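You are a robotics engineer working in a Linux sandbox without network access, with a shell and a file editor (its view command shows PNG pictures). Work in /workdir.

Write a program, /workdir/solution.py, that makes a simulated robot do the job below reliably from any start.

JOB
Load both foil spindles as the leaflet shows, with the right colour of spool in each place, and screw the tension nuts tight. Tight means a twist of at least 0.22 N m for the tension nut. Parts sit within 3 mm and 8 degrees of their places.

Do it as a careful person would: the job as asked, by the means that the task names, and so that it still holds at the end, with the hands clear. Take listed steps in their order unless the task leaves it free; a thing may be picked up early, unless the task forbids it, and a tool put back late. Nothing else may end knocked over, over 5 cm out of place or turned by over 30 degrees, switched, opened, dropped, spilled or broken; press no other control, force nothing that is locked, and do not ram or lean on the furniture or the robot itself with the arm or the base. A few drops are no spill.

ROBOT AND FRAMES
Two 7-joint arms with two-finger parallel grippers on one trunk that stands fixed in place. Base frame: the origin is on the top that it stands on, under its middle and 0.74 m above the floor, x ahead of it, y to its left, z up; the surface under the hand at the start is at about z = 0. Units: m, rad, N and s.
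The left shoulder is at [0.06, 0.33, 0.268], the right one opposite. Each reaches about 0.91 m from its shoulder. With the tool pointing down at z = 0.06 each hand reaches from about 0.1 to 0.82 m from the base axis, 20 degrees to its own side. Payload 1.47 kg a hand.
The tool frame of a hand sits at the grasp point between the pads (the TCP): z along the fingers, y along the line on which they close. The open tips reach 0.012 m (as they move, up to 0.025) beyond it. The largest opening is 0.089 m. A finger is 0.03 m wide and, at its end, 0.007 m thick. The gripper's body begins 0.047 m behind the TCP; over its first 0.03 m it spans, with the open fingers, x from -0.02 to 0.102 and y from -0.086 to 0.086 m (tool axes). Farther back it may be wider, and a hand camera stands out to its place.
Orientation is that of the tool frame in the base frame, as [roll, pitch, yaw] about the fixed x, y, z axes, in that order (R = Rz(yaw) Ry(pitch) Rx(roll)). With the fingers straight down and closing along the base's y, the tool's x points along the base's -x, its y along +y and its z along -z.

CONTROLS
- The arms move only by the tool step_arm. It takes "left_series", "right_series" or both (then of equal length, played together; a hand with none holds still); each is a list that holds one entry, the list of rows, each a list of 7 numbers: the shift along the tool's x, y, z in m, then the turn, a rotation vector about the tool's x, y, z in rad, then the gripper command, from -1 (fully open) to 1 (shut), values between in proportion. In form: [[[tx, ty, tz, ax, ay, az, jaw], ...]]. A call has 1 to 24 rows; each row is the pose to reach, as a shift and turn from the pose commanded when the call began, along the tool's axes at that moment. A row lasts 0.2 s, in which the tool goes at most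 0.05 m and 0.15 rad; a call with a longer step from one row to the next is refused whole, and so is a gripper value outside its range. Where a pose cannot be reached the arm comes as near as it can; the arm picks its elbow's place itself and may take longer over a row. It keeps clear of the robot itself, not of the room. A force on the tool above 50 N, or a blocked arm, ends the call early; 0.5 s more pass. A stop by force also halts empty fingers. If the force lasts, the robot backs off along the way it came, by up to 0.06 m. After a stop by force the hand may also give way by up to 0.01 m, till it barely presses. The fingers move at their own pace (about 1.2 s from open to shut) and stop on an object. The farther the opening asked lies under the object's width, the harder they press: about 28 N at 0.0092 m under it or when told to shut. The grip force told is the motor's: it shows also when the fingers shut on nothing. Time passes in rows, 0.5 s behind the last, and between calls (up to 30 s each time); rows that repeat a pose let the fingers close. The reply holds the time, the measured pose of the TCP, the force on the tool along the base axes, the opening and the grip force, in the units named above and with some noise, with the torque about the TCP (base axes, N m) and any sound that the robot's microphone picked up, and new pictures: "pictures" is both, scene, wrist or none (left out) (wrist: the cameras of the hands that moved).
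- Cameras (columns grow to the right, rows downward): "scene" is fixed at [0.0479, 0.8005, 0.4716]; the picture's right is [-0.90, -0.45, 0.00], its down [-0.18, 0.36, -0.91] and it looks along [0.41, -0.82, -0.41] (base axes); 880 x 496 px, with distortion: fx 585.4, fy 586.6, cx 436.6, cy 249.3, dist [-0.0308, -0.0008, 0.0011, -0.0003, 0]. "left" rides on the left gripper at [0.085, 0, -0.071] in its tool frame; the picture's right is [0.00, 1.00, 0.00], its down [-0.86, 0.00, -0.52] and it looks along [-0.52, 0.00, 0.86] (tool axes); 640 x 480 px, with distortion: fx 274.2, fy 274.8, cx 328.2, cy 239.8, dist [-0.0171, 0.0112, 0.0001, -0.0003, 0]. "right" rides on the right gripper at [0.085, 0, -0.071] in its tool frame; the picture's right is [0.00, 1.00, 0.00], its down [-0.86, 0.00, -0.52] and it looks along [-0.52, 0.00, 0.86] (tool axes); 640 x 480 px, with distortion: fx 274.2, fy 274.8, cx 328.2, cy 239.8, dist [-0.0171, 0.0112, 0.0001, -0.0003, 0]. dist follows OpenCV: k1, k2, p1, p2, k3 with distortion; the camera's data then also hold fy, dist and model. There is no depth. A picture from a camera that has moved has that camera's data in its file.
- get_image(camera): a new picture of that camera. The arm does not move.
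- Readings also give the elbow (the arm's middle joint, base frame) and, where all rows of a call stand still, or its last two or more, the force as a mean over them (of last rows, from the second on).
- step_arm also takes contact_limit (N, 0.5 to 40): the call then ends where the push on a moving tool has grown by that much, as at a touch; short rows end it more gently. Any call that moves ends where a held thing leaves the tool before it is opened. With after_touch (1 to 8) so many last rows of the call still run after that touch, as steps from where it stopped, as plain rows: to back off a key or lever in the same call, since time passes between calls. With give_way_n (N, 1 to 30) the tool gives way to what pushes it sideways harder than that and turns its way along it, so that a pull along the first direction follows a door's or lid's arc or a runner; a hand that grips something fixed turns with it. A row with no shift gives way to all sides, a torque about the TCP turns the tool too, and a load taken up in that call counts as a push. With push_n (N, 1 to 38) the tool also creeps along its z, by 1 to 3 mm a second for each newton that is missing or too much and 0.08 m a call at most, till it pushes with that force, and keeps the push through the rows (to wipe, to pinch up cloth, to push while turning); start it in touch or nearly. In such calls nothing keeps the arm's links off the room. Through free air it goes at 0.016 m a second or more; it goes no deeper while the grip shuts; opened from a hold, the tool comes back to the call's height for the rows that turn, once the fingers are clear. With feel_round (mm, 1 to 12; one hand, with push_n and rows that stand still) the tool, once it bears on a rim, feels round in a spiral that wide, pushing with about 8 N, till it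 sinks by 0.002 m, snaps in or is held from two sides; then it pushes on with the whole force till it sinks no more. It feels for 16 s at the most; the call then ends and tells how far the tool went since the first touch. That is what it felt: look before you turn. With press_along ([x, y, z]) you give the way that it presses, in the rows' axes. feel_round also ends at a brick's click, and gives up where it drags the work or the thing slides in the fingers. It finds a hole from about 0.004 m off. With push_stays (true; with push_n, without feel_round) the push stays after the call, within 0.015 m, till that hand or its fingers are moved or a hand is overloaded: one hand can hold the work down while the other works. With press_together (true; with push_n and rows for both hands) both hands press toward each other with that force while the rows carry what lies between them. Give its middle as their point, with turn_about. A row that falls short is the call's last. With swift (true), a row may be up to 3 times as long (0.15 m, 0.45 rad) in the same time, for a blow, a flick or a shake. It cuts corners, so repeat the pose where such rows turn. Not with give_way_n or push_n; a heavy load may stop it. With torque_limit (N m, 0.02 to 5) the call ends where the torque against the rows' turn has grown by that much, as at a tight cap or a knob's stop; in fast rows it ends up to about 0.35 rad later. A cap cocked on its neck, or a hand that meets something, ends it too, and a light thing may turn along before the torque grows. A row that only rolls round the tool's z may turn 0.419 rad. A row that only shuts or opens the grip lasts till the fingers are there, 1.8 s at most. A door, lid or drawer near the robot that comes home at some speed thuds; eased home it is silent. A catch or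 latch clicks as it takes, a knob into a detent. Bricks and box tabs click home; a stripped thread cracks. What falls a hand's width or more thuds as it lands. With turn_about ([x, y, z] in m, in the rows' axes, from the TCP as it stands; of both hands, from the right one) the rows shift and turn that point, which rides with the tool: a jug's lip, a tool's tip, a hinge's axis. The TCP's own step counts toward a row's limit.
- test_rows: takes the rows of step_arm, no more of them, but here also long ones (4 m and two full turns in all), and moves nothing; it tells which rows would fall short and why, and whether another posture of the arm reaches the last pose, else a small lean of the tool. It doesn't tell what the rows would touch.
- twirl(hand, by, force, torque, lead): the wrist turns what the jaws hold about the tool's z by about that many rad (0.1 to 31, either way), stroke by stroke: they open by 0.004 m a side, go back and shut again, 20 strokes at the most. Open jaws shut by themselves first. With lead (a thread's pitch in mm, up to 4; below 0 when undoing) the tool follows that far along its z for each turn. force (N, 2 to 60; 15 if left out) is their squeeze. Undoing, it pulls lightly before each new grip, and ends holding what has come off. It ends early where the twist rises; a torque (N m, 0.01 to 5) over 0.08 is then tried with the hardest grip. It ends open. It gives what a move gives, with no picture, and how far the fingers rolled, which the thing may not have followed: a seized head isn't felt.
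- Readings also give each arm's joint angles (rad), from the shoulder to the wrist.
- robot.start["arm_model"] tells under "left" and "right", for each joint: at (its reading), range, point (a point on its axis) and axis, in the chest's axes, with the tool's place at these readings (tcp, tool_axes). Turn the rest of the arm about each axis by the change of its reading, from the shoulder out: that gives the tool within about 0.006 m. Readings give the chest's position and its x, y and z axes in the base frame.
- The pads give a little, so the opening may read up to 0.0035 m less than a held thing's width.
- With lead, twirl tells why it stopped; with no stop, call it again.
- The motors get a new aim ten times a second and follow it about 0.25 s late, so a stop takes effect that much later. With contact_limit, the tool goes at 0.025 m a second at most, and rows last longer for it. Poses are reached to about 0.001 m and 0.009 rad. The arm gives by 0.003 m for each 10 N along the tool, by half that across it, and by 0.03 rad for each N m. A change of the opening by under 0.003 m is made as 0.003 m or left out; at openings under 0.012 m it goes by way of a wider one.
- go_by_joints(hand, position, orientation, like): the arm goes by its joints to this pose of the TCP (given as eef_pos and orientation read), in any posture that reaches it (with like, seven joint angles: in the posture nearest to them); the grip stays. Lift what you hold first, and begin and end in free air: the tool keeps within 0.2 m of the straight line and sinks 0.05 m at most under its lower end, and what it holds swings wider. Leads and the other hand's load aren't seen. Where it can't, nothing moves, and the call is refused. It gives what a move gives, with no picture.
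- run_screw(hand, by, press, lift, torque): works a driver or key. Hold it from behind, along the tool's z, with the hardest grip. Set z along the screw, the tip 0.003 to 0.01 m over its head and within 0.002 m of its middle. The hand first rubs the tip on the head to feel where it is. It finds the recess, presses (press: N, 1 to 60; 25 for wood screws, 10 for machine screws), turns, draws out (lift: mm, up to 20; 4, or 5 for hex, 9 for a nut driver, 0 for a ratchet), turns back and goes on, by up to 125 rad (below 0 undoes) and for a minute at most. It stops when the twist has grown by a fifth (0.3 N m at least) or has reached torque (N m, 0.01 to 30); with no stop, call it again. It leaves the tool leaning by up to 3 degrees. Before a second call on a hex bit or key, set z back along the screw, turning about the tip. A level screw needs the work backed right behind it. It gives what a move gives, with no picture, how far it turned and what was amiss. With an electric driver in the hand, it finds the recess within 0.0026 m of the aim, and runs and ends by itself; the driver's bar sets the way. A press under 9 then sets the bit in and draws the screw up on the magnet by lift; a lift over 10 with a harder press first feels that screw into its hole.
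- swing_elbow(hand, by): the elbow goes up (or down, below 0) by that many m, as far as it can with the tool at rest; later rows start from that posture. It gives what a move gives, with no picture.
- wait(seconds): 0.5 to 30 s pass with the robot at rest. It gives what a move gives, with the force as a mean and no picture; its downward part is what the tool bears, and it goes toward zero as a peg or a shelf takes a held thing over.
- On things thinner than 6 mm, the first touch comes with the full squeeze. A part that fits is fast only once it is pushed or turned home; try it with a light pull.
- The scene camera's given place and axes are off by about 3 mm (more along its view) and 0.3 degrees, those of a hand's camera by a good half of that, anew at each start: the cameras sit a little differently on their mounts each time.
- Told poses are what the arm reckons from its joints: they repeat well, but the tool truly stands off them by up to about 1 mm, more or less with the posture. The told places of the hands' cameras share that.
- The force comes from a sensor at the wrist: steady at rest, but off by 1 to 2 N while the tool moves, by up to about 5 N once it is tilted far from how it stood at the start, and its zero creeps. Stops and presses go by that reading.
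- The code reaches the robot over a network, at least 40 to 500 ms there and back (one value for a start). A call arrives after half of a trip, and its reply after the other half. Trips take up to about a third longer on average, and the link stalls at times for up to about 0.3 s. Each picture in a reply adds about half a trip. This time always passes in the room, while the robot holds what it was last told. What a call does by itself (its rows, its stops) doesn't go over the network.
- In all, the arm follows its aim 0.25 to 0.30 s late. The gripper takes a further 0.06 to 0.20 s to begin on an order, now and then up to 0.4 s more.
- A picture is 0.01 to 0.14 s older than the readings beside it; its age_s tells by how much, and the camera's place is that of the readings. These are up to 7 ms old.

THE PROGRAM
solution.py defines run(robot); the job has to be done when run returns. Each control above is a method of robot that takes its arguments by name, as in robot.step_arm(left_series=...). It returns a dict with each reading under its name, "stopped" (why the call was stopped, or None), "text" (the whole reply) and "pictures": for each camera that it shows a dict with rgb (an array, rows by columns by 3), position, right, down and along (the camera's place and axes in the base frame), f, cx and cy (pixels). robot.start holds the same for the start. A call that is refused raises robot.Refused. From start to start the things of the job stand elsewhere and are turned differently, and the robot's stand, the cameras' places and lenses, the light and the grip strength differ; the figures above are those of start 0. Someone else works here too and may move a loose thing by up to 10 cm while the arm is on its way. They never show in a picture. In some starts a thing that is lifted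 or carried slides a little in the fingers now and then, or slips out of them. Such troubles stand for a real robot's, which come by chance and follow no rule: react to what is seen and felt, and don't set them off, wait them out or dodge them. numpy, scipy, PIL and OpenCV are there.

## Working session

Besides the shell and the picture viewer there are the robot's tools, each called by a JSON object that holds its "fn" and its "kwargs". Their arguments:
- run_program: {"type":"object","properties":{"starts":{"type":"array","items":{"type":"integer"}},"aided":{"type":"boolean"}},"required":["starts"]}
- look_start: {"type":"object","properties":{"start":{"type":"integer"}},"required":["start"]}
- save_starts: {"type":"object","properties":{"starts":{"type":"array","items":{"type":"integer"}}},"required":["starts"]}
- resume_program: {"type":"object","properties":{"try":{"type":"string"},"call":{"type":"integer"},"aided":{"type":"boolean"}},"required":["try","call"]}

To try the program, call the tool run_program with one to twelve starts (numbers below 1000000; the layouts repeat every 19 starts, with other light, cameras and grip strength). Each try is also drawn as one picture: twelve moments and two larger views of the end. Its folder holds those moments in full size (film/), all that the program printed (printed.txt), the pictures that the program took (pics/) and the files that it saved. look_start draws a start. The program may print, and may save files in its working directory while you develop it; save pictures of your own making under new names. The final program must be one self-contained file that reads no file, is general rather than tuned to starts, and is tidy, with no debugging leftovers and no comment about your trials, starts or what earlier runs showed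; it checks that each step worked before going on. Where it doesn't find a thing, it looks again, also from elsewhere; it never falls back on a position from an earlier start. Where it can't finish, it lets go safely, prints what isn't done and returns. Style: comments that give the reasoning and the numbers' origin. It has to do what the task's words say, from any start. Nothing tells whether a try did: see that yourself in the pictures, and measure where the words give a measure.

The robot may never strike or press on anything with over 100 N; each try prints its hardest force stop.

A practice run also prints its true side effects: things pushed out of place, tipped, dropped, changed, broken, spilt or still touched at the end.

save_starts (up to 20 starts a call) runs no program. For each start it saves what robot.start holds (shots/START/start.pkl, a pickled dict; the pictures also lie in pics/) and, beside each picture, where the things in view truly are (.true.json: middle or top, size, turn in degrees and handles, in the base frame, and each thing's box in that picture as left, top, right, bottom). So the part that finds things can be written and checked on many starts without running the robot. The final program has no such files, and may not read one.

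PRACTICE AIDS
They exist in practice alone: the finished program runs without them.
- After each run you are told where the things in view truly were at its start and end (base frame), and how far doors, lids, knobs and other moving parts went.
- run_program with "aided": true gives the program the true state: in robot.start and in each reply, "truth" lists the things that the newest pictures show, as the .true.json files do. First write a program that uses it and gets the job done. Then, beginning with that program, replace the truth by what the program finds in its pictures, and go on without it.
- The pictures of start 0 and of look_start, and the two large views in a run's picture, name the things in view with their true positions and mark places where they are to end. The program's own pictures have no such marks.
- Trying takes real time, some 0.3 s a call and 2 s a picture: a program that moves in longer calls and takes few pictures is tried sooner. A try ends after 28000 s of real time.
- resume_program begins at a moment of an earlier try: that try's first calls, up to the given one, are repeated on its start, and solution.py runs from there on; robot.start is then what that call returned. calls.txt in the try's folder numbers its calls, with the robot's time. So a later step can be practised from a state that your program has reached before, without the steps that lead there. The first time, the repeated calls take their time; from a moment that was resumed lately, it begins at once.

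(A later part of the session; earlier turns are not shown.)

```bash
cd /workdir && cat src/00_head.py src/10_geometry.py src/20_things.py
```

```text
"""Load both foil spindles as the leaflet shows, and screw the tension nuts tight.

The hand cameras survey the table. Each thing is found by its colour and then located by
fitting its known edges to the picture. For each place on the spindles, in the leaflet's
order, the program chooses an arm, a hold and a free way, takes the part, measures part and
spindle tip in one picture, and leads the part down by feel. The nuts are run down with a
light grip and tightened against a torque limit. Each step is checked, and where it did not
work it is tried again from what is then seen.
"""

from dataclasses import dataclass, replace
from functools import cached_property
from itertools import product
from operator import attrgetter

import cv2
import numpy as np
from scipy.spatial.transform import Rotation

MM = 0.001
UP = np.array([0.0, 0.0, 1.0])
HANDS = ("left", "right")
HEADINGS = np.radians(np.arange(0, 360, 15))


# --------------------------------------------------------------------------------------
# Geometry
# --------------------------------------------------------------------------------------

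def norm(v):
    return np.sqrt(np.einsum("...i,...i", v, v))


def unit(v):
    v = np.asarray(v, float)
    return v / np.maximum(norm(v), 1e-12)[..., None]


def level(heading):
    """The horizontal unit vector with this compass heading."""
    return np.array([np.cos(heading), np.sin(heading), 0.0])


def turn(rotvec):
    return Rotation.from_rotvec(rotvec).as_matrix()


def turn_vector(matrix):
    return Rotation.from_matrix(matrix).as_rotvec()


def turns_about(axis, angles):
    """Rotation matrices about one unit axis for a whole array of angles (Rodrigues)."""
    k = np.cross(np.eye(3), axis)
    angles = np.asarray(angles)[..., None, None]
    return np.eye(3) + np.sin(angles) * k + (1 - np.cos(angles)) * (k @ k)


def turn_onto(a, b):
    """The smallest rotation that takes direction a to direction b."""
    cross = np.cross(a, b)
    if norm(cross) < 1e-9:
        return np.eye(3) if a @ b > 0 else turn(np.pi * unit(np.cross(a, [0.6, 0.8, 0.0])))
    return turn(unit(cross) * np.arctan2(norm(cross), a @ b))


def wrap(angle):
    return (angle + np.pi) % (2 * np.pi) - np.pi


def upright(tilt):
    return abs(np.sin(tilt)) < 0.1


@dataclass
class Pose:
    """A frame: its origin p and the matrix R whose columns are its axes."""
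    p: np.ndarray
    R: np.ndarray

    def out(self, local):
        return np.asarray(local) @ self.R.T + self.p

    def into(self, points):
        return (np.asarray(points) - self.p) @ self.R

    def shifted(self, by):
        return Pose(self.p + by, self.R)

    def __matmul__(self, inner):
        return Pose(self.out(inner.p), self.R @ inner.R)

    def inverse(self):
        return Pose(-self.p @ self.R, self.R.T)

    def toward(self, other, share):
        swing = turn_vector(self.R.T @ other.R)
        return Pose(self.p + share * (other.p - self.p), self.R @ turn(share * swing))


def flat_pose(x, y, yaw, z=0.0):
    return Pose(np.array([x, y, z]), turns_about(UP, yaw))


def tool_axes(heading, lean):
    """Tool axes with the camera side facing `heading` and the fingers pointing `lean`
    away from straight down toward that same side, so that the camera is on top."""
    ahead = level(heading)
    x = np.cos(lean) * ahead + np.sin(lean) * UP
    z = np.sin(lean) * ahead - np.cos(lean) * UP
    return np.column_stack([x, np.cross(z, x), z])


@dataclass
class Box:
    pose: Pose
    half: tuple

    def distance(self, points):
        d = np.abs(self.pose.into(points)) - self.half
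        return norm(np.maximum(d, 0)) + np.minimum(d.max(-1), 0)

    def hides(self, eye, points):
        """Which of the points lie behind this box, seen from the eye (slab test)."""
        start = self.pose.into(eye)
        ray = self.pose.into(points) - start + 1e-12
        a, b = (self.half - start) / ray, (-start - self.half) / ray
        enter, leave = np.minimum(a, b).max(-1), np.maximum(a, b).min(-1)
        return np.maximum(enter, 0) < np.minimum(leave, 1)


class Walls(Box):
    """A box to stay inside of."""

    def distance(self, points):
        return -super().distance(points)


@dataclass
class Rod:
    """A flat-ended cylinder from a to b."""
    a: np.ndarray
    b: np.ndarray
    radius: float

    def distance(self, points):
        span = np.subtract(self.b, self.a)
        rel = points - np.add(self.a, self.b) / 2
        along = rel @ unit(span)
        side = np.sqrt(np.maximum(norm(rel) ** 2 - along ** 2, 0)) - self.radius
        end = np.abs(along) - norm(span) / 2
        inside = np.minimum(np.maximum(side, end), 0)
        return np.hypot(np.maximum(side, 0), np.maximum(end, 0)) + inside

    def hides(self, eye, points):
        """Which of the points lie behind this rod: the line of sight is tested where it
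        comes nearest to the axis between the two end planes."""
        span = np.subtract(self.b, self.a)
        start, ray, axis = eye - self.a, points - eye, unit(span)
        ends = (np.array([[0], [norm(span)]]) - start @ axis) / (ray @ axis + 1e-12)
        enter, leave = np.maximum(ends.min(0), 0), np.minimum(ends.max(0), 1)
        start, ray = np.cross(start, axis), np.cross(ray, axis)
        nearest = np.clip(-(ray @ start) / (norm(ray) ** 2 + 1e-12), enter, leave)
        return (enter < leave) & (norm(start + nearest[:, None] * ray) < self.radius)


# --------------------------------------------------------------------------------------
# The things of the job. Sizes are in mm, measured in close-up pictures.
# --------------------------------------------------------------------------------------

def lines(*pairs, spacing=2 * MM):
    """Edge samples along straight lines: rows of a point and the stretch it stands for."""
    samples = []
    for a, b in np.array(pairs, float):
        count = int(norm(b - a) / spacing) + 1
        along = a + (np.arange(count)[:, None] + 0.5) / count * (b - a)
        samples.append(np.c_[along, np.tile((b - a) / count, (count, 1))])
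    return np.concatenate(samples)


def lattice(x0, x1, y0, y1, pitch, z=0.0):
    x, y = np.mgrid[x0:x1 + 1e-9:pitch, y0:y1 + 1e-9:pitch]
    return np.stack([x, y, np.full_like(x, z)], -1)


def circle(radius, z):
    """Edge samples, about 2 mm apart, round the z axis."""
    count = int(np.pi * radius / MM) + 6
    a = np.arange(count) * 2 * np.pi / count
    return np.c_[radius * np.cos(a), radius * np.sin(a), np.full(count, z),
                 2 * np.pi * radius / count * np.c_[-np.sin(a), np.cos(a), 0 * a]]


class Kind:
    """A kind of part. All are turned shapes with a bore, given by the (radius, height)
    corners of their outer wall. Their own frame is in the middle, z along the bore."""

    def __init__(self, name, wall, bore, colours, mouth=None, core=None):
        self.name, self.bore, self.colours = name, bore * MM, colours
        self.radius, self.height = np.max(wall, 0) * MM
        self.wall = np.array(wall) * MM - [0, self.height / 2]
        self.two_way = np.allclose(self.wall, self.wall[::-1] * [1, -1])
        # The two ends of the widest stretch of wall: it is gripped, and it bears in a stack.
        self.rim = self.wall[self.wall[:, 0] > self.radius - MM, 1]
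        rings = [(r * MM, end * self.height / 2)
                 for r in (mouth or bore, core) if r for end in (-1, 1)]
        self.circles = np.concatenate([circle(r, z) for r, z in [*self.wall, *rings]])
        section = np.array([rings[-2], *self.wall, rings[-1]])
        self.skin = np.concatenate([circle(r, z)[:, :3] for r, z in (section[1:] + section[:-1]) / 2])

    def in_sight(self, eye, points):
        """Which points on the part are not hidden by the part itself."""
        steps = np.geomspace(0.5 * MM, 2 * self.radius, 12)[:, None, None]
        x, y, z = np.moveaxis(points + steps * unit(eye - points), -1, 0)
        r, outer = np.hypot(x, y), np.interp(z, self.wall[:, 1], self.wall[:, 0], 0, 0)
        return ~((r > self.bore + 0.1 * MM) & (r < outer - 0.1 * MM)).any(0)

    def edges(self, eye):
        """The rims and the two outlines of each wall that can be seen from the eye."""
        found = [self.circles]
        for (r0, z0), (r1, z1) in zip(self.wall, self.wall[1:]):
            if z1 > z0:
                graze = (r0 + (r1 - r0) * (eye[2] - z0) / (z1 - z0)) / max(norm(eye[:2]), MM)
                for side in (-1, 1) if abs(graze) < 1 else ():
                    out = level(np.arctan2(eye[1], eye[0]) + side * np.arccos(graze))
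                    found.append(lines((r0 * out + z0 * UP, r1 * out + z1 * UP)))
        found = np.concatenate(found)
        return found[self.in_sight(eye, found[:, :3])]

    def depth(self, tilt):
        """How far the part reaches below its middle when its axis is tilted from upright."""
        return (self.wall @ [abs(np.sin(tilt)), -np.cos(tilt)]).max()

    def rests(self):
        """The tilts at which it can lie, one for each side of its convex outline; ends first."""
        hull = cv2.convexHull(np.float32(np.r_[self.wall, self.wall * [-1, 1]] / MM))[:, 0]
        dr, dz = (np.roll(hull, -1, 0) - hull).T
        tilts = np.radians(np.unique(np.degrees(np.arctan2(np.abs(dz), dr)).round().astype(float)))
        return sorted(tilts[tilts < 1.6] if self.two_way else tilts, key=np.sin)


def spool(colour, height, looks):
    return Kind(f"{colour} spool", [(25, 0), (25, height)], 12.5, looks, core=15.5)


# Glossy parts also take on the paler colours listed after their own when they glare.
DISC = Kind("brake disc", [(19, 0), (19, 10)], 6.5, ("cork",))
CONE = Kind("end cone", [(21, 0), (20.7, 10), (12, 10), (10, 22)], 6.5, ("black", "grey"), mouth=7.2)
DOUBLE = Kind("double cone", [(10, 0), (12, 12), (21, 12), (21, 22), (12, 22), (10, 34)], 6.5,
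              ("white",), mouth=7.2)
GOLD, SILVER = spool("gold", 50, ("gold",)), spool("silver", 50, ("white", "grey"))
RED, BLUE = spool("red", 30, ("red",)), spool("blue", 30, ("blue",))
SPRING = Kind("tension spring", [(12, 0), (12, 20)], 6.5, ("green",))
NUT = Kind("tension nut", [(12, 0), (12, 6), (16.7, 6), (16.3, 16)], 4.2, ("brass", "white"), mouth=4.8)
KINDS = (DISC, CONE, DOUBLE, GOLD, SILVER, RED, BLUE, SPRING, NUT)


def attitude(heading, tilt):
    """Axes of a part whose own z is tilted from upright toward a heading."""
    return turns_about(UP, heading) @ turn([0, tilt, 0])


@dataclass(eq=False)
class Part:
    kind: Kind
    pose: Pose
    evidence: float = 0.0   # how much a picture showed of it (see Match)

    @property
    def tilt(self):
        return np.arccos(np.clip(self.pose.R[2, 2], -1, 1))

    @property
    def solid(self):
        return Rod(*self.pose.out(np.outer([-0.5, 0.5], self.kind.height * UP)), self.kind.radius)


class Stand:
    """The plate with its two spindles. Seen from the front, which is the edge with the
    yellow stripe, x points to the right."""
    HALF = np.array([0.120, 0.055])
    TOP, TIP = 0.016, 0.169     # heights of the plate and of the spindles' ends
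    SHAFT = 0.006               # a spindle's radius
    FEET = np.array([[-0.062, 0, 0], [0.062, 0, 0]])
    STRIPE = -0.051
    TEAL_MIDDLE, TEAL_LENGTH = TOP * UP, 0.24
    PATCHES = ((lattice(-0.11, 0.11, -0.03, 0.05, 0.02, TOP), ("teal",)),
               (lattice(-0.11, 0.11, STRIPE, STRIPE, 0.01, TOP), ("gold", "brass", "green")),
               (lattice(-0.035, 0.035, -0.042, -0.042, 0.002, TOP), ("white", "grey")),     # the label
               (lattice(-0.11, 0.11, -0.075, -0.075, 0.02), ("table",)),
               (lattice(-0.11, 0.11, 0.075, 0.075, 0.02), ("table",)))

    @classmethod
    def edges(cls, eye):
        """The plate's upper edges, and the lower ones on the sides that face the eye."""
        corners = np.c_[cls.HALF * [(-1, -1), (1, -1), (1, 1), (-1, 1)], np.full(4, cls.TOP)]
        pairs = []
        for a, b in zip(corners, np.roll(corners, -1, 0)):
            pairs.append((a, b))
            if np.cross(b - a, UP) @ (eye - a) > 0:
                pairs.append((a - cls.TOP * UP, b - cls.TOP * UP))
        pairs += [[(x, cls.STRIPE + y, cls.TOP) for x in (-0.116, 0.116)] for y in (-1.5 * MM, 1.5 * MM)]
        return lines(*pairs, spacing=4 * MM)


class Stud:
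    """The top of a spindle, with its frame on the tip. The polished metal mirrors what is
    around it, so only its flat end and its outline can be relied on."""
    RADIUS, LENGTH = 0.004, 0.020

    @classmethod
    def edges(cls, eye):
        across, shoulder = unit(np.cross(eye, UP)), circle(Stand.SHAFT, -cls.LENGTH)
        shoulder = shoulder[(shoulder[:, :2] @ eye[:2] < Stand.SHAFT ** 2)
                            & ~Rod(-cls.LENGTH * UP, 0 * UP, cls.RADIUS).hides(eye, shoulder[:, :3])]
        sides = [side * radius * across - np.outer(ends, UP) for side in (-1, 1) for radius, ends in (
            (cls.RADIUS, (0, 0.8 * cls.LENGTH)), (Stand.SHAFT, (cls.LENGTH, 2 * cls.LENGTH)))]
        return np.r_[circle(3.5 * MM, 0), circle(3.9 * MM, -0.4 * MM), shoulder, lines(*sides)]


class Leaflet:
    """The sloping board. Its frame is under the middle of its lower edge, x to the right."""
    SLOPE = turn([np.radians(55), 0, 0])
    HALF_WIDTH, LENGTH = 0.21, 0.325
    PANEL = np.array([(0.056, 0.013, 0), (0.195, 0.013, 0), (0.195, 0.076, 0), (0.056, 0.076, 0)]) @ SLOPE.T
    TEAL_MIDDLE, TEAL_LENGTH = PANEL.mean(0), 0.139
    PATCHES = ((lattice(0.065, 0.19, 0.021, 0.07, 0.012) @ SLOPE.T, ("teal",)),
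               (lattice(-0.2, 0.05, 0.008, 0.008, 0.01) @ SLOPE.T, ("white", "grey")),
               (lattice(-0.2, 0.2, 0.09, 0.3, 0.04) @ SLOPE.T, ("white", "grey")),
               (lattice(-0.2, 0.2, -0.015, -0.015, 0.02), ("table",)))

    @classmethod
    def edges(cls, eye):
        """The board's outline and the dark panel that shows the stand from above."""
        board = [(-1, 0, 0), (1, 0, 0), (1, 1, 0), (-1, 1, 0)] * np.r_[cls.HALF_WIDTH, cls.LENGTH, 0] @ cls.SLOPE.T
        return lines(*[(shape[k - 1], shape[k]) for shape in (board, cls.PANEL) for k in range(4)], spacing=6 * MM)

    @classmethod
    def solid(cls, pose):
        middle = pose @ Pose(cls.SLOPE @ [0, cls.LENGTH / 2, 0], cls.SLOPE)
        return Box(middle, (cls.HALF_WIDTH + 3 * MM, cls.LENGTH / 2 + 3 * MM, 4 * MM))


class Fingers:
    """The wide open fingers as the hand's own camera sees them, in the tool frame."""
    OUTLINE = np.array([[(14, 45, 11.1), (-14, 45, 11.1)], [(-15.3, 45, 9), (-15.3, 45, -22)],
                        [(14.7, 47.5, 11.6), (14.7, 51, 11.6)], [(14.7, 52.3, 9), (14.7, 52.3, -6)]]) * MM
    FACES = np.array([(15, y, z) for y in (-50, -48, 48, 50) for z in range(-28, 4)]) * MM

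    @classmethod
    def edges(cls, eye):
        return lines(*cls.OUTLINE, *cls.OUTLINE * [1, -1, 1], spacing=MM)

    @staticmethod
    def hiders(tool, opening):
        """Boxes for what the hand hides from its camera: pads, their backs, links, body."""
        half, tip = opening / 2 / MM, fingertip(opening) / MM
        boxes = [((0, 0, -80), (25, 58, 34))]
        for side in (-1, 1):
            boxes += [((0, side * (half + 4), tip - 20), (16, 4.5, 21)),
                      ((0, side * (half + 8), tip - 40), (16, 8, 25)),
                      ((0, side * (half + 14), tip - 60), (20, 14, 22))]
        return [Box(Pose(tool.out(np.multiply(middle, MM)), tool.R), np.multiply(half_size, MM))
                for middle, half_size in boxes]
```

```bash
cd /workdir && cat src/40_arm.py src/50_control.py
```

```text
# --------------------------------------------------------------------------------------
# The arm: kinematics, shape, and finding a free way
# --------------------------------------------------------------------------------------

MAX_OPENING = 0.089
PAD_HALF = 0.015          # half of a finger's width
JOINT_SPARE = 0.08        # near a joint's end the controller swings the elbow far out
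TRAVEL_GAP = 0.024        # the hand's least clearance on a way by joints

# The robot's own camera mast (foot, bracket, pole, head), measured in pictures.
MAST = (Rod((0, 0, 0), (0, 0, 0.085), 0.052),
        Box(flat_pose(-0.02, 0, 0, 0.103), (0.096, 0.036, 0.023)),
        Rod((0, 0, 0.1), (-0.165, 0, 0.72), 0.022),
        Box(flat_pose(-0.16, 0, 0, 0.79), (0.08, 0.09, 0.09)))

# Balls that cover the links: (link, x, y, z, radius), from the shoulder with all joints
# at zero. The housings of shoulder and elbow bulge sideways, so they get pairs.
LINK_BALLS = np.array([
    *[(1, 0, side * 0.05, z, r) for side in (-1, 1) for z, r in ((0, 0.075), (0.09, 0.062))],
    (1, 0, 0, 0.19, 0.062), *[(2, 0.052, side * 0.05, 0.293, 0.068) for side in (-1, 1)],
    (3, -0.02, 0, 0.36, 0.095), (3, -0.025, 0, 0.43, 0.055), (4, -0.025, 0, 0.48, 0.05),
    (4, -0.025, -0.03, 0.52, 0.05), (4, -0.025, -0.065, 0.57, 0.045),
    (4, -0.025, -0.06, 0.635, 0.052), (5, -0.03, 0, 0.635, 0.052),
    (5, -0.101, 0, 0.625, 0.05), (5, -0.101, 0, 0.665, 0.045), (5, -0.101, 0, 0.70, 0.043)])
UPPER_ARM, FOREARM, WRIST = range(5), (8, 9), 10    # which of these balls cover what


def fingertip(opening):
    """How far the tips reach past the TCP. The fingers swing on 55 mm links, which gives
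    the stated 12 mm when open and 25 mm at most."""
    out = 0.0355 - (MAX_OPENING - opening) / 2
    return np.sqrt(0.055 ** 2 - out ** 2) - 0.030


def hand_balls(opening):
    """Balls (x, y, z, radius) in the tool frame that trace the hand at this opening.
    Sizes in mm, from the data sheet and from side views of the hand."""
    half, tip = opening / 2 / MM, fingertip(opening) / MM
    balls = []
    for side in (-1, 1):
        for x in (-12, 0, 12):
            balls += [(x, side * (half + 3.5), tip - back, 4) for back in (3.5, 10)]
        for x in (-9, 9):
            balls += [(x, side * (half + 7), tip - back, 8.5) for back in (20, 32, 44)]
        balls += [(0, side * (half + 22), tip - 52, 12), (0, side * (48 + 0.6 * half), tip - 70, 14)]
        balls += [(-46, side * 9, z, 14) for z in (-90, -108)]            # plug box
        balls += [(x, side * 6, z, 9.5)                                   # camera
                  for x, z in ((83, -80), (94, -74), (88, -88), (99, -82))]
    for z, r in ((-67, 26), (-90, 31), (-115, 35), (-140, 39)):           # body
        balls += [(0, y * (56 - r), z, r) for y in (-1, 0, 1)]
    balls += [(x, y, -51, 6) for x in (-18, 22) for y in (-25, 0, 25)]    # its lower edges
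    balls += [(0, y, -163, 15) for y in (-42, 42)]                        # wrist socket
    balls += [(40 + 10 * i, 0, -118.5 + 6.3 * i, 7) for i in range(5)]    # camera's stalk
    return np.array(balls) * MM


class Chain:
    """Kinematics of one arm, for whole arrays of postures at once."""

    def __init__(self, model, chest):
        self.limits = np.array(model["range"]).T + [[JOINT_SPARE], [-JOINT_SPARE]]
        # Farther back the upper arm nears the robot's own frame, and go_by_joints would
        # take another posture, by a way that was not checked against the room.
        self.limits[0, 1] = -0.84
        self.points = chest.out(model["point"])
        self.axes = unit(model["axis"]) @ chest.R.T
        self.tool = Pose(chest.out(model["tcp"]),
                         turn(turn_vector(chest.R @ np.transpose(model["tool_axes"]))))
        # Restate the model with all joints at zero, where every axis lies along y or z.
        R, t = self.links(-np.array(model["at"]))
        self.points = np.einsum("ijk,ik->ij", R, self.points) + t
        self.axes = np.round(np.einsum("ijk,ik->ij", R, self.axes))
        self.tool = Pose(R[6] @ self.tool.p + t[6], R[6] @ self.tool.R)
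        self.shoulder = self.points[0]
        foot = self.shoulder * [1, 1, 0]     # the column, and the plugs behind its foot:
        self.column = (Rod(foot, self.shoulder, 0.066),
                       Box(flat_pose(foot[0] - 0.08, foot[1], 0), (0.04, 0.03, 0.055)))

    def links(self, q):
        """Rotation and shift of each of the seven links."""
        R, t, turns, shifts = np.eye(3), np.zeros(3), [], []
        for i, (point, axis) in enumerate(zip(self.points, self.axes)):
            pivot = R @ point + t
            R = R @ turns_about(axis, q[..., i])
            t = pivot - R @ point
            turns.append(R)
            shifts.append(t)
        return np.stack(turns, -3), np.stack(shifts, -2)

    def pose(self, q):
        R, t = self.links(q)
        return Pose(R[..., 6, :, :] @ self.tool.p + t[..., 6, :], R[..., 6, :, :] @ self.tool.R)

    def balls(self, q, hand):
        """Centres and radii of the link balls followed by the given tool-frame balls."""
        R, t = self.links(q)
        link = LINK_BALLS[:, 0].astype(int)
        arm = np.einsum("nbij,bj->nbi", R[:, link], LINK_BALLS[:, 1:4] + self.shoulder)
        tool = self.tool.out(hand[:, :3]) @ R[:, 6].transpose(0, 2, 1) + t[:, 6, None]
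        return np.concatenate([arm + t[:, link], tool], 1), np.r_[LINK_BALLS[:, 4], hand[:, 3]]

    def hiders(self, q):
        """Rods for what the upper arm, the forearm and the hand hide from a camera."""
        R, t = self.links(q)
        joints = [R[i] @ self.points[i] + t[i] for i in (0, 3, 5)] + [self.pose(q).p]
        return [Rod(a, b, 0.06) for a, b in zip(joints, joints[1:])]

    def within_limits(self, q):
        return ((q > self.limits[0]) & (q < self.limits[1])).all(-1)

    def postures(self, pose):
        """All postures that reach a pose, in closed form. The last joint's angle is the
        free choice: it fixes the wrist point, whose distance from the shoulder fixes the
        elbow's angle, and the rest follows with two branches each at wrist and shoulder."""
        def bearing(v):
            return np.arctan2(v[..., 0], v[..., 2])

        upper, fore = self.points[3] - self.shoulder, self.points[4] - self.points[3]
        q7 = np.arange(*self.limits[:, 6], 0.06)
        R6 = pose.R @ self.tool.R.T @ turns_about(self.axes[6], -q7)
        home = self.shoulder - pose.p + R6 @ (self.tool.p - self.points[4])
        home6 = np.einsum("nji,nj->ni", R6, home)
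        sign, found = self.axes[0, 2], []
        with np.errstate(invalid="ignore"):
            bend = (norm(home) ** 2 - upper @ upper - fore @ fore) / (2 * norm(upper) * norm(fore))
            q4 = np.arccos(bend) + bearing(upper) - bearing(fore)
            home4 = -turns_about(self.axes[3], -q4) @ upper - fore
            roll = np.arcsin(-sign * home6[:, 1] / home4[:, 0])
            for q5 in (roll, np.pi - roll):
                home5 = np.einsum("nij,nj->ni", turns_about(self.axes[4], -q5), home4)
                q6 = bearing(home5) - bearing(home6)
                R3 = (R6 @ turns_about(self.axes[5], -q6) @ turns_about(self.axes[4], -q5)
                      @ turns_about(self.axes[3], -q4))
                for s in (1, -1):
                    q1 = sign * np.arctan2(s * R3[:, 1, 2], s * R3[:, 0, 2])
                    q3 = sign * np.arctan2(s * R3[:, 2, 1], -s * R3[:, 2, 0])
                    found.append(np.c_[q1, s * np.arccos(R3[:, 2, 2]), q3, q4, q5, q6, q7])
            q = wrap(np.concatenate(found))
            return q[self.within_limits(q)]

    def motion(self, q):
        """The tool's poses, and how each joint shifts and turns it there (the Jacobian)."""
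        R, t = self.links(q)
        tool = Pose(R[:, 6] @ self.tool.p + t[:, 6], R[:, 6] @ self.tool.R)
        axes = np.einsum("nijk,ik->nij", R, self.axes)
        pivots = np.einsum("nijk,ik->nij", R, self.points) + t
        return tool, np.concatenate([np.cross(axes, tool.p[:, None] - pivots), axes], 2)

    def agility(self, q):
        """About 0.05 in an easy posture, and 0 in a singular one (the manipulability)."""
        J = self.motion(q)[1]
        return np.sqrt(np.abs(np.linalg.det(J.transpose(0, 2, 1) @ J)))

    def follow(self, q, p, R):
        """Postures after a short straight move to the poses (p, R). The controller moves
        the joints as little as it can, so least-norm steps predict it. Also tells where
        that works without a joint's end or a near-singular swing."""
        start = q
        for _ in range(3):
            tool, J = self.motion(q)
            miss = np.c_[p - tool.p, turn_vector(R @ tool.R.transpose(0, 2, 1))]
            gram = J.transpose(0, 2, 1) @ J + 1e-5 * np.eye(6)
            q = q + (J @ np.linalg.solve(gram, miss[..., None]))[..., 0]
        return q, (norm(miss) < 2 * MM) & self.within_limits(q) & (np.abs(q - start).max(1) < 0.3)

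    def awkwardness(self, q):
        """A cost that favours a raised elbow, joints far from their ends, and agility."""
        R, t = self.links(q)
        elbow = R[:, 2] @ self.points[3] + t[:, 2]
        spare = np.minimum(q - self.limits[0], self.limits[1] - q)
        return (8 * np.maximum(0.5 - elbow[:, 2], 0) + 0.5 * q[:, 2] ** 2 + 0.1 * q[:, 4] ** 2
                + 3 * np.maximum(0.3 - spare, 0).sum(1) + 2 * np.maximum(1 - self.agility(q) / 0.02, 0))


@dataclass
class Space:
    """The room that one arm has."""
    chain: Chain
    hand: np.ndarray        # balls in the tool frame
    solids: list            # of the room
    trunk: list             # the robot's own fixed solids
    other_arm: tuple        # centres and radii of its balls
    floor: float            # how high the tool should stay on its way

    def gaps(self, q):
        """The gap round each ball in each posture. The links get 15 mm less than they
        have, since their place is only predicted; the table counts only for what lies
        behind the fingers, whose height is always set on purpose."""
        centres, radii = self.chain.balls(q, self.hand)
        links = len(LINK_BALLS)
        gap = np.min([solid.distance(centres) for solid in self.solids], 0)
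        behind = np.r_[np.ones(links, bool), self.hand[:, 2] < -0.03]
        gap[:, behind] = np.minimum(gap[:, behind], centres[:, behind, 2])
        # The controller refuses to come near the robot itself, so only half of such a gap counts.
        far, far_radii = self.other_arm
        squared = norm(centres)[..., None] ** 2 + norm(far) ** 2 - 2 * centres @ far.T
        robot = [(np.sqrt(np.abs(squared)) - far_radii).min(-1), *(solid.distance(centres) for solid in self.trunk)]
        gap = np.minimum(gap, (np.min(robot, 0) + radii) / 2)
        # Wrist and hand can meet their own column and upper arm, the hand also its forearm.
        outer, tool = centres[:, WRIST:], centres[:, links:]
        gap[:, WRIST:] = np.min([gap[:, WRIST:], *(solid.distance(outer) for solid in self.chain.column),
                                 *(norm(outer - centres[:, i, None]) - radii[i] for i in UPPER_ARM)], 0)
        gap[:, links:] = np.min([gap[:, links:], *(norm(tool - centres[:, i, None]) - radii[i] for i in FOREARM)], 0)
        gap[:, :links] -= 0.015
        return gap - radii

    def clearance(self, q):
        return self.gaps(q).min(1)

    def sweep(self, q, paths):
        """Follow a tool path (poses to go straight through) from each posture, in 20 mm
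        steps. Gives the least clearance on each, or -1 where the arm can't follow."""
        corners = np.array([[pose.p for pose in path] for path in paths]).swapaxes(0, 1)
        R, least = np.array([path[0].R for path in paths]), np.inf
        steps = [np.linspace(a, b, int(norm(b - a).max() / 0.02) + 2)[1:] for a, b in zip(corners, corners[1:])]
        for p in np.concatenate([corners[:1], *steps]):
            q, fine = self.chain.follow(q, p, R)
            least = np.where(fine, np.minimum(least, self.clearance(q)), -1)
        return least

    def roll_room(self, q, sense, sink=0.0):
        """How far the tool can roll about its z from each posture, once lowered by `sink`.
        The whole arm takes part in a roll, and the camera swings round with it."""
        tool, room, free = self.chain.pose(q), np.zeros(len(q)), np.ones(len(q), bool)
        for angle in np.arange(0, 6, 0.2):
            q, fine = self.chain.follow(q, tool.p - sink * UP, tool.R @ turn(sense * angle * UP))
            free &= (fine & (self.clearance(q) > 5 * MM)) | (angle == 0)
            room[free] = angle
        return room

    def options(self, paths, now, need, enough):
        """Ways to run one of these tool paths, as (cost, index of the path, posture at its
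        start), best first. Clearance must be `need`, and is rewarded up to `enough`."""
        index, postures, costs = [], [], []
        for i, path in enumerate(paths):
            q = self.chain.postures(path[0])
            cost = self.chain.awkwardness(q) + 0.25 * np.abs(q - now).max(1)
            for _ in range(4):      # the best few postures that really differ
                if len(q) == 0 or cost.min() > 5:
                    break
                best = q[cost.argmin()]
                index.append(i)
                postures.append(best)
                costs.append(cost.min())
                other = np.abs(q - best).max(1) > 0.6
                q, cost = q[other], cost[other]
        if not index:
            return []
        least = self.sweep(np.array(postures), [paths[i] for i in index])
        costs = np.array(costs) + 3 * np.maximum(enough - least, 0) / (enough - need)
        return [(costs[k], index[k], postures[k]) for k in np.argsort(costs) if least[k] >= need]

    def route(self, start, goal, rng):
        """Postures to pass through from start to goal: straight in joint space where that
        is free, else by two random trees that grow toward each other (RRT-connect)."""
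        ends = np.array([start, goal])
        end_gaps = np.minimum(self.gaps(ends) - 2 * MM, TRAVEL_GAP / 2)
        floor = min(self.chain.pose(ends).p[:, 2].min() - 0.01, self.floor)
        # go_by_joints finds no way across a singular posture.
        agility = min(0.8 * self.chain.agility(ends).min(), 0.009)

        def allowed(q):
            # An end may lie closer to something than TRAVEL_GAP; the demand rises from there.
            away = np.abs(q[:, None] - ends).max(2, keepdims=True)
            demand = np.minimum((end_gaps + 0.05 * away).min(1), TRAVEL_GAP)
            demand[:, :len(LINK_BALLS)] = np.minimum(end_gaps.min(0), 0)[:len(LINK_BALLS)]
            return ((self.chain.pose(q).p[:, 2] > floor) & (self.chain.agility(q) > agility)
                    & (self.gaps(q) >= demand).all(1))

        def free(a, b):
            q = np.linspace(a, b, int(np.abs(b - a).max() / 0.04) + 5)
            return allowed(q[4::8]).all() and allowed(q).all()

        def trace(tree, k):
            return [] if k is None else trace(tree, tree[k][1]) + [tree[k][0]]

        def grow(tree, aim):
            """Add a branch from the nearest node toward the aim; tells how far it got."""
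            k = int(np.argmin([norm((node - aim) * [2, 2, 1.5, 1.5, 1, 1, 0.5]) for node, _ in tree]))
            for share in (1, 0.5, 0.2):
                end = tree[k][0] + share * (aim - tree[k][0])
                if free(tree[k][0], end):
                    tree.append((end, k))
                    return share
            return 0

        def tighten(way):
            """Drop each corner, or else draw it toward its neighbours as far as it goes."""
            for _ in range(2):
                for k in range(len(way) - 2, 0, -1):
                    before, corner, after = way[k - 1:k + 2]
                    if free(before, after):
                        del way[k]
                        continue
                    along = np.clip((corner - before) @ unit(after - before) / norm(after - before), 0, 1)
                    slack = before + along * (after - before) - corner
                    way[k] = next((q for q in corner + np.outer((0.7, 0.4, 0.2), slack)
                                   if free(before, q) and free(q, after)), corner)
            return way[1:]

        if free(start, goal):
            return [goal]
        trees = [[(start, None)], [(goal, None)]]
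        for boldness in np.minimum(np.arange(0.15, 3, 0.15), 1):
            # Draw near the direct way, ever wider, with a bias that lifts the hand.
            aims = start + np.clip(rng.uniform(-0.1, 1.1, (100, 1)), 0, 1) * (goal - start)
            aims += boldness * rng.normal([0, -0.4, 0, -0.3, 0, 0, 0], [0.2, 0.4, 0.4, 0.8, 0.7, 0.7, 0.7], aims.shape)
            aims = np.clip(aims, *self.chain.limits)
            for aim, (tree, facing) in product(aims[allowed(aims)][:20], (trees, trees[::-1])):
                if grow(tree, aim) and grow(facing, tree[-1][0]) == 1:
                    return tighten(trace(trees[0], -1) + trace(trees[1], -1)[-2::-1])
        return None

    def legs(self, a, b, longest):
        """Split a straight way in joint space until each piece keeps well inside what
        go_by_joints allows (0.2 m off the straight line, 0.05 m under the lower end)."""
        p = self.chain.pose(np.linspace(a, b, 11)).p
        bulge = norm(p - np.linspace(p[0], p[-1], 11)).max()
        if bulge < 0.12 and p[:, 2].min() > p[[0, -1], 2].min() - 0.03 and np.abs(b - a).max() < longest:
            return [b]
        return self.legs(a, (a + b) / 2, longest) + self.legs((a + b) / 2, b, longest)


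# --------------------------------------------------------------------------------------
# Driving an arm
# --------------------------------------------------------------------------------------

class Trouble(Exception):
    """A step did not work; the caller looks again and decides what to try next."""


class Arm:
    """One arm: its latest readings, and moves given as poses in the base frame."""

    def __init__(self, robot, side):
        self.robot, self.side, self.reply = robot, side, robot.start
        chest = Pose(np.array(self.reply["chest position"]), np.transpose(self.reply["chest axes"]))
        self.chain = Chain(self.reply["arm_model"][side], chest)
        self.aim = self.pose            # rows count from the pose last commanded
        self.opening = MAX_OPENING      # the opening last commanded
        self.held = None                # the part in the hand, with its pose in the tool frame
        self.mounts = []                # measurements of the camera's pose in the tool frame
        self.table_tone = None          # how the table looks to this camera

    def read(self, name):
        return np.array(self.reply[f"{self.side}_{name}"], float)

    @property
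    def pose(self):
        return Pose(self.read("eef_pos"),
                    Rotation.from_euler("xyz", self.read("orientation")).as_matrix())

    @property
    def joints(self):
        return self.read("joint angles")

    @property
    def width(self):
        return float(self.read("gripper_width"))

    def grips(self, kind):
        """Whether the opening fits this kind; it may read 3.5 mm less, as the pads give."""
        return -4 * MM < self.width - 2 * kind.radius < 2 * MM

    def view(self, hiders):
        """The picture in the last reply, or else a new one, taken at rest."""
        if self.side not in (self.reply.get("pictures") or {}):
            self.move(rest=1, pictures="wrist")
        picture, tool = self.reply["pictures"][self.side], self.pose
        told = View(picture)
        if not self.mounts:
            fingers = np.median(pick_pixels(told.tones, told.project(tool.out(Fingers.FACES))[None])[0], 0)
            self.table_tone = told.common_tone(told.common_tone(fingers + TABLE_OVER_FINGERS, 0.05), 0.04)
        # The told place of the camera is about 2 mm off, too much for a 1 mm fit. The open
        # fingers show where it truly sits on the hand.
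        if self.width > MAX_OPENING - MM or not self.mounts:
            fingers = fit(told, Fingers, tool, freedom(0.005 * tool.R.T), pull=0.01)
            self.mounts.append(fingers.pose.inverse() @ told.camera)
        return View(picture, tool @ self.mount, Fingers.hiders(tool, self.width) + hiders, self.table_tone)

    @property
    def mount(self):
        return Pose(np.median([mount.p for mount in self.mounts], 0),
                    Rotation.from_matrix([mount.R for mount in self.mounts]).mean().as_matrix())

    def move(self, *targets, step=0.04, swing=0.13, rest=0, **options):
        """Go straight through the target poses, `step` metres and `swing` radians a row at
        most, and stand still for `rest` rows. Tells whether it got there unstopped."""
        poses, at = [], self.aim
        for target in targets:
            count = int(max(norm(target.p - at.p) / step,
                            norm(turn_vector(at.R.T @ target.R)) / swing)) + 1
            poses += [at.toward(target, k / count) for k in range(1, count + 1)]
            at = target
        poses += [at] * rest
        for first in range(0, len(poses), 24):
            rows = [(*self.aim.into(pose.p), *turn_vector(self.aim.R.T @ pose.R), self.opening)
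                    for pose in poses[first:first + 24]]
            if not self.play(rows, **options):
                return False
        return True

    def play(self, rows, **options):
        """Run rows of a shift, a turn and an opening. Tells whether they ran unstopped."""
        series = [[*map(float, row[:6]), float(1 - 2 * row[6] / MAX_OPENING)] for row in rows]
        self.reply = self.robot.step_arm(**{f"{self.side}_series": [series]}, **options)
        stopped, end = self.reply["stopped"], self.aim @ Pose(np.array(rows[-1][:3]), turn(rows[-1][3:6]))
        if not stopped and "push_n" not in options:
            self.aim, self.opening = end, rows[-1][6]
        elif stopped and "on the row's line" in stopped:
            way = unit(end.p - self.aim.p)
            self.aim = self.aim.shifted(way * (way @ (self.pose.p - self.aim.p)))
        else:
            self.aim = self.pose
        return not stopped

    def roll(self, angle, rate=0.4, lead=0.0, then=None, **options):
        """Roll about the tool's z, going ahead by `lead` a turn, and `then` set the opening."""
        angles = np.linspace(0, angle, int(abs(angle) / rate) + 2)[1:]
        rows = [(0, 0, lead * a / (2 * np.pi), 0, 0, a, self.opening) for a in angles]
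        return self.play(rows if then is None else [*rows, (*rows[-1][:6], then)], **options)

    def settle(self, target):
        """Come down to a pose from just above it. The joints' friction leaves the tool up to
        1 mm aside, so the last step makes up for that."""
        self.move(target.shifted(0.009 * UP), target.shifted(0.003 * UP), rest=1)
        self.move(target.shifted((self.aim.p - self.pose.p) * [1, 1, 0]))

    def set_opening(self, opening, **options):
        self.opening = opening
        self.move(rest=1, **options)

    def go_to_height(self, z, **options):
        return self.move(self.aim.shifted((z - self.aim.p[2]) * UP), **options)

    def go(self, q):
        """Go to a posture by joints. Tells whether the robot set out."""
        target = self.chain.pose(q)
        try:
            self.reply = self.robot.go_by_joints(
                hand=self.side, position=target.p.tolist(), like=q.tolist(),
                orientation=Rotation.from_matrix(target.R).as_euler("xyz").tolist())
        except self.robot.Refused:
            return False
        self.aim = self.pose if self.reply["stopped"] else target
        return True
```

```bash
cd /workdir && cat src/30_view.py src/55_holds.py; cat dev/lib.py
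```

```text
# --------------------------------------------------------------------------------------
# Pictures: colours, edges, and fitting a known shape to them
# --------------------------------------------------------------------------------------

# Colours are judged against the table, which takes out each camera's cast and exposure.
# A tone is (brightness, red - green, green - blue) in log units; against true grey the
# beige table has this tint:
TABLE_TINT = np.float32([0.05, 0.13])
TABLE_OVER_FINGERS = np.float32([1.03, 0.04, 0.11])     # its tone less that of the grey fingers
TONES = np.float32([[1 / 3, 1 / 3, 1 / 3], [1, -1, 0], [0, 1, -1]])

# Ranges of hue (degrees), saturation and brightness. Shade and glare keep the hue.
ANY = (-999, 999)
COLOURS = {
    "table": ((45, 95), (0.085, 0.21), (-0.75, 0.4)),
    "red": ((-45, 25), (0.40, 9), ANY),
    "cork": ((30, 56), (0.30, 0.65), (-0.95, 0.15)),
    "brass": ((58, 100), (0.21, 0.50), (-0.45, 9)),
    "gold": ((62, 100), (0.45, 9), ANY),
    "green": ((115, 170), (0.25, 9), ANY),
    "teal": ((180, 235), (0.10, 0.72), (-9, 0.1)),
    "blue": ((215, 290), (0.45, 9), ANY),
    "black": (ANY, (0, 0.16), (-9, -0.6)),
    "grey": (ANY, (0, 0.075), (-0.6, 0.05)),
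    "white": (ANY, (0, 0.09), (0.05, 9)),
}


def pick_pixels(image, pixels, outside=0):
    """The image's values at a two-dimensional array of fractional pixel positions."""
    return cv2.remap(image, np.float32(pixels), None, cv2.INTER_LINEAR, borderValue=outside)


class View:
    """One picture from a hand's camera. `hiders` are solids that may stand in the way, and
    `table` is the tone that the table has for this camera."""

    def __init__(self, picture, camera=None, hiders=(), table=None):
        self.rgb, self.hiders, self.table = np.float32(picture["rgb"]), list(hiders), table
        axes = np.transpose([picture[key] for key in ("right", "down", "along")])
        self.camera = camera or Pose(np.array(picture["position"]), turn(turn_vector(axes)))
        self.focus = np.array([picture["f"], picture.get("fy", picture["f"])])
        self.middle = np.array([picture["cx"], picture["cy"]]) - 0.5    # told from a pixel's corner
        self.dist = np.array(picture.get("dist", np.zeros(5)), float)
        self.size = np.array(self.rgb.shape[1::-1])
        self.masks, self.fields = {}, {}

    def project(self, points):
        q = self.camera.into(points)
        x, y = np.moveaxis(np.clip(q[..., :2] / np.maximum(q[..., 2:], 1e-6), -2, 2), -1, 0)
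        k1, k2, p1, p2, k3 = self.dist
        r2 = x * x + y * y
        gain = 1 + r2 * (k1 + r2 * (k2 + r2 * k3)) * (r2 < 3) + 2 * (p1 * y + p2 * x)
        return np.stack([x * gain + p2 * r2, y * gain + p1 * r2], -1) * self.focus + self.middle

    def on_plane(self, pixels, z):
        """Where the lines of sight through these pixels meet the height z."""
        flat = cv2.undistortPoints(((pixels - self.middle) / self.focus).reshape(-1, 1, 2),
                                   np.eye(3), self.dist)[:, 0]
        rays = np.c_[flat, np.ones(len(flat))] @ self.camera.R.T
        return self.camera.p + rays * (z - self.camera.p[2]) / np.minimum(rays[:, 2:], -1e-3)

    def shows(self, points, hiders=()):
        """Which of the points are in the picture and not behind anything known."""
        seen = (np.abs(self.project(points) - self.size / 2) < self.size / 2 - 3).all(-1)
        for solid in [*self.hiders, *hiders]:
            seen[seen] = ~solid.hides(self.camera.p, points[seen])
        return seen

    @cached_property
    def tones(self):
        return cv2.transform(np.log(cv2.GaussianBlur(self.rgb, (0, 0), 0.8) + 4), TONES)

    def common_tone(self, guess, within):
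        """The middle tone of the pixels that come near to a guess, if there are many."""
        samples = self.tones[:-60:6, ::6].reshape(-1, 3)
        near = samples[norm((samples - guess) * [0.05, 1, 1]) < within]
        return np.median(near, 0) if len(near) > 200 else guess

    @cached_property
    def colour(self):
        """Hue, saturation and brightness of each pixel."""
        tone = self.tones - np.float32(self.common_tone(self.table, 0.04) - np.r_[0, TABLE_TINT])
        saturation, hue = cv2.cartToPolar(tone[..., 1], tone[..., 2], angleInDegrees=True)
        return np.dstack([(hue + 50) % 360 - 50, saturation, tone[..., 0]])

    def mask(self, *colours):
        if colours not in self.masks:
            found = [cv2.inRange(self.colour, *np.transpose(COLOURS[name])) for name in colours]
            self.masks[colours] = np.float32(np.any(found, 0))
        return self.masks[colours]

    def share(self, points, *colours, hiders=()):
        """The share of those of the points in sight that have one of these colours."""
        points = points[self.shows(points, hiders)]
        return float(pick_pixels(self.mask(*colours), self.project(points)[None]).mean()) if len(points) else 0.0

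    def edge_field(self, blur):
        """Per pixel, the direction of the edge through it as (cos, sin) of twice its
        normal's angle, so that the contrast's sign doesn't matter. The length is near 1
        on the crest of any edge that stands out of the grain, however faint."""
        if blur not in self.fields and blur:
            self.fields[blur] = cv2.GaussianBlur(self.edge_field(0), (0, 0), blur) * (1 + blur ** 2) ** 0.5
        elif blur not in self.fields:
            # Adding 60 grey levels keeps the logarithm from blowing up the grain in the dark.
            tone = cv2.transform(np.log(cv2.GaussianBlur(self.rgb, (0, 0), 0.6) + 60), TONES)
            gx, gy = cv2.Scharr(tone, -1, 1, 0), cv2.Scharr(tone, -1, 0, 1)
            xx, xy, yy = (cv2.transform(a * b, np.ones((1, 3))) for a, b in ((gx, gx), (gx, gy), (gy, gy)))
            # Left out are grain, soft shadows (under 1.2 % a pixel; Scharr's gain is 32)
            # and the halos that a camera's sharpening draws beside strong edges.
            floor = 4 * float(np.median((xx + yy)[:280:4, ::4])) + (0.012 * 32) ** 2
            crest = sum(share * cv2.dilate(xx + yy, np.ones((n, n))) for n, share in ((3, 0.9), (7, 0.1)))
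            self.fields[blur] = np.dstack([xx - yy, 2 * xy]) / (crest[..., None] + floor)
        return self.fields[blur]

    def trace(self, shape, pose, hiders):
        """A shape's edge samples in sight: the points, their normals in the picture and
        their lengths in pixels, and which share of the shape's edges that is."""
        edges = shape.edges(pose.into(self.camera.p))
        points, stretch = pose.out(edges[:, :3]), edges[:, 3:] @ pose.R.T
        seen = self.shows(points, hiders)
        points, stretch = points[seen], stretch[seen]
        along = self.project(points + stretch / 2) - self.project(points - stretch / 2)
        return points, unit(along[:, ::-1] * [1, -1]), norm(along), seen.mean()


@dataclass
class Match:
    pose: Pose
    score: float = 0.0      # mean agreement of the edges in sight: 0 by chance, 1 at best
    seen: float = 0.0       # the share of the edges that is in sight
    length: float = 0.0     # and their length in pixels

    @property
    def agreement(self):
        return self.score * self.length

    @property
    def evidence(self):
        """Pixels of edge that agree, beyond the fifth that a search finds anywhere."""
        return self.agreement - 0.2 * self.length


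AGREEMENT, EVIDENCE = attrgetter("agreement"), attrgetter("evidence")


def freedom(shifts=(), turns=()):
    """The ways in which a pose may be off, each as long as it may be off."""
    return np.array([[*v, 0, 0, 0] for v in shifts] + [[0, 0, 0, *v] for v in turns])


def on_table(shift, yaw=0.0):
    return freedom(shift * np.eye(3)[:2], [yaw * UP] if yaw else [])


def fit(view, shape, pose, ways, hiders=(), pull=0.03):
    """Move a shape along the given ways until its edges lie best on the picture's: first
    over a grid that covers all of them, then over ever finer ones. `pull` is the score
    that going a whole way costs; it holds what the picture can't tell."""
    def grid(*halves):
        return np.stack(np.meshgrid(*[np.arange(-k, k + 1) for k in halves]), -1).reshape(-1, len(ways))

    guess, off = pose, np.zeros(len(ways))
    for stage in ((None,), (1.0, 0.5), (0.3, 0.1)):
        points, normals, lengths, seen = view.trace(shape, pose, hiders)
        if len(points) < 20:
            return Match(guess)
        pixels = view.project(points)
        motion = ways[:, None, :3] + np.cross(ways[:, None, 3:], points - pose.p)
        flow = (view.project(points + 0.01 * motion) - pixels) / 0.01
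        across = np.einsum("wni,ni->wn", flow, normals)
        weights = np.c_[normals[:, 0] ** 2 - normals[:, 1] ** 2, 2 * normals.prod(1)]
        weights = np.float32(weights * lengths[:, None] / lengths.sum()).ravel()
        # Combine the ways so that each moves the edges on its own, by `reach` pixels.
        reach, combined = np.linalg.eigh(across @ across.T / len(points))
        reach, step = np.sqrt(reach + 1), np.zeros(len(ways))
        for pitch in stage:
            if pitch is None:
                pitch = max(1.0, 2 * (reach.prod() / 1500) ** (1 / len(ways)))
                trials, blur = grid(*np.ceil(reach / pitch)), round(pitch)
            else:
                trials, blur = grid(*[2 if len(ways) < 5 else 1] * len(ways)), 0
            trials = step + (pitch * trials / reach) @ combined.T
            moved = pixels + (trials @ flow.reshape(len(ways), -1)).reshape(len(trials), -1, 2)
            scores = pick_pixels(view.edge_field(blur), moved).reshape(len(trials), -1) @ weights
            best = np.argmax(scores - pull * norm(off + trials) ** 2)
            step = trials[best]
        off = off + step
        pose = Pose(guess.p + off @ ways[:, :3], turn(off @ ways[:, 3:]) @ guess.R)
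    return Match(pose, float(scores[best]), seen, lengths.sum())


# --------------------------------------------------------------------------------------
# Ways to hold a part
# --------------------------------------------------------------------------------------

# The fingers always close level, across a part's rim. The hand may lean: then a spindle
# passes in front of the gripper's body, and a part can be led much farther down it. Beyond
# -45 degrees the camera would meet the table, beyond 62 the plug box.
LEANS = np.radians([40, 0, 58, 20, 49, -30, -43])
LEAN_RANGE = np.radians([-45, 62])
SLACK = 0.018       # the fingers open this much wider than the part


def end_tilt(slant, tilt):
    """A hold keeps its `slant`, the sum of the hand's lean and the part's tilt toward the
    same heading. Gives the sign of a tilt at which the hand's lean is usable, or None."""
    usable = [t for t in (tilt, -tilt) if LEAN_RANGE[0] < wrap(slant - t) < LEAN_RANGE[1]]
    return min(usable, key=lambda t: abs(wrap(slant - t)), default=None)


def slant_of(held):
    return np.arctan2(held.pose.R[0, 2], -held.pose.R[2, 2])


def design_hold(kind, slant, tilts):
    """The part in the tool frame, placed so that the pads cover its rim well (18 mm of it
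    are enough) and no deeper than that needs, while their corners stay 1.5 mm over
    whatever bears the part at each of the tilts. None if they would miss the rim."""
    R, tip = np.diag([1, -1, -1]) @ turn([0, slant, 0]), fingertip(2 * kind.radius)
    middles = lattice(-0.04, 0.04, 0, 0.05, 0.5 * MM).reshape(-1, 3)[:, [0, 2, 1]]
    rim = middles[:, None] + np.linspace(*kind.rim, 20)[:, None] * R[:, 2]
    inside = np.minimum(PAD_HALF - MM - np.abs(rim[..., 0]), tip - rim[..., 2])
    covered = np.clip(inside / (4 * MM), 0, 1).mean(1) * np.ptp(kind.rim)
    merit = np.minimum(covered, 0.018) + 0.03 * middles[:, 2] - 0.005 * np.abs(middles[:, 0])
    for tilt in tilts:
        up = R @ attitude(0, tilt)[2]
        corner = tip * up[2] - PAD_HALF * abs(up[0]) - middles @ up
        hub_sinks = upright(tilt) and kind in (CONE, DOUBLE)    # into the spool below
        bearing = (kind.rim * np.cos(tilt)).min() if hub_sinks else -kind.depth(tilt)
        merit[corner < bearing + 1.5 * MM] = -1
    best = merit.argmax()
    return Part(kind, Pose(middles[best], R)) if covered[best] > 1.5 * MM else None


def ways_to_take(part, tilt):
    """Holds with which a part can be taken as it lies and brought to this tilt, each with
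    the poses of the part's frame that fit the hold; a standing part has one per heading."""
    x, y, _ = part.pose.R[:, 2]
    forms = [(HEADINGS, part.tilt)]
    if not upright(part.tilt):
        forms = [([np.arctan2(y, x)], part.tilt), ([np.arctan2(-y, -x)], -part.tilt)]
        forms += [(heading, start + np.pi) for heading, start in forms if part.kind.two_way]
    for lean, (headings, start) in product(LEANS, forms):
        end = end_tilt(lean + start, tilt)
        held = end is not None and design_hold(part.kind, lean + start, (start, end))
        if held:
            yield held, [Pose(part.pose.p, attitude(heading, start)) for heading in headings]


def ways_to_leave(held, point, tilt):
    """The poses in which a held part can be left at this point with this tilt."""
    end = end_tilt(slant_of(held), tilt)
    return [] if end is None else [Pose(point, attitude(heading, end)) for heading in HEADINGS]


def lowest_on_spindle(held, place):
    """How low the middle of a part can be led before the hand nears the spindle's tip."""
    balls = hand_balls(2 * held.kind.radius)
    centres = (place @ held.pose.inverse()).out(balls[:, :3]) - place.p
    reach = balls[:, 3] + 6 * MM
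    over = (norm(centres[:, :2]) < reach + Stand.SHAFT) & (balls[:, 2] < -0.05)    # not the fingers
    return Stand.TIP - (centres[:, 2] - reach)[over].min(initial=1.0)


"""Loads the src pieces into one namespace."""
import glob,sys
for _f in sorted(glob.glob('/workdir/src/*.py')): exec(compile(open(_f).read(),_f,'exec'))
np.set_printoptions(precision=4,suppress=True,linewidth=170)
class FakeRobot:
    class Refused(Exception): pass
    def __init__(s,start): s.start=start
```

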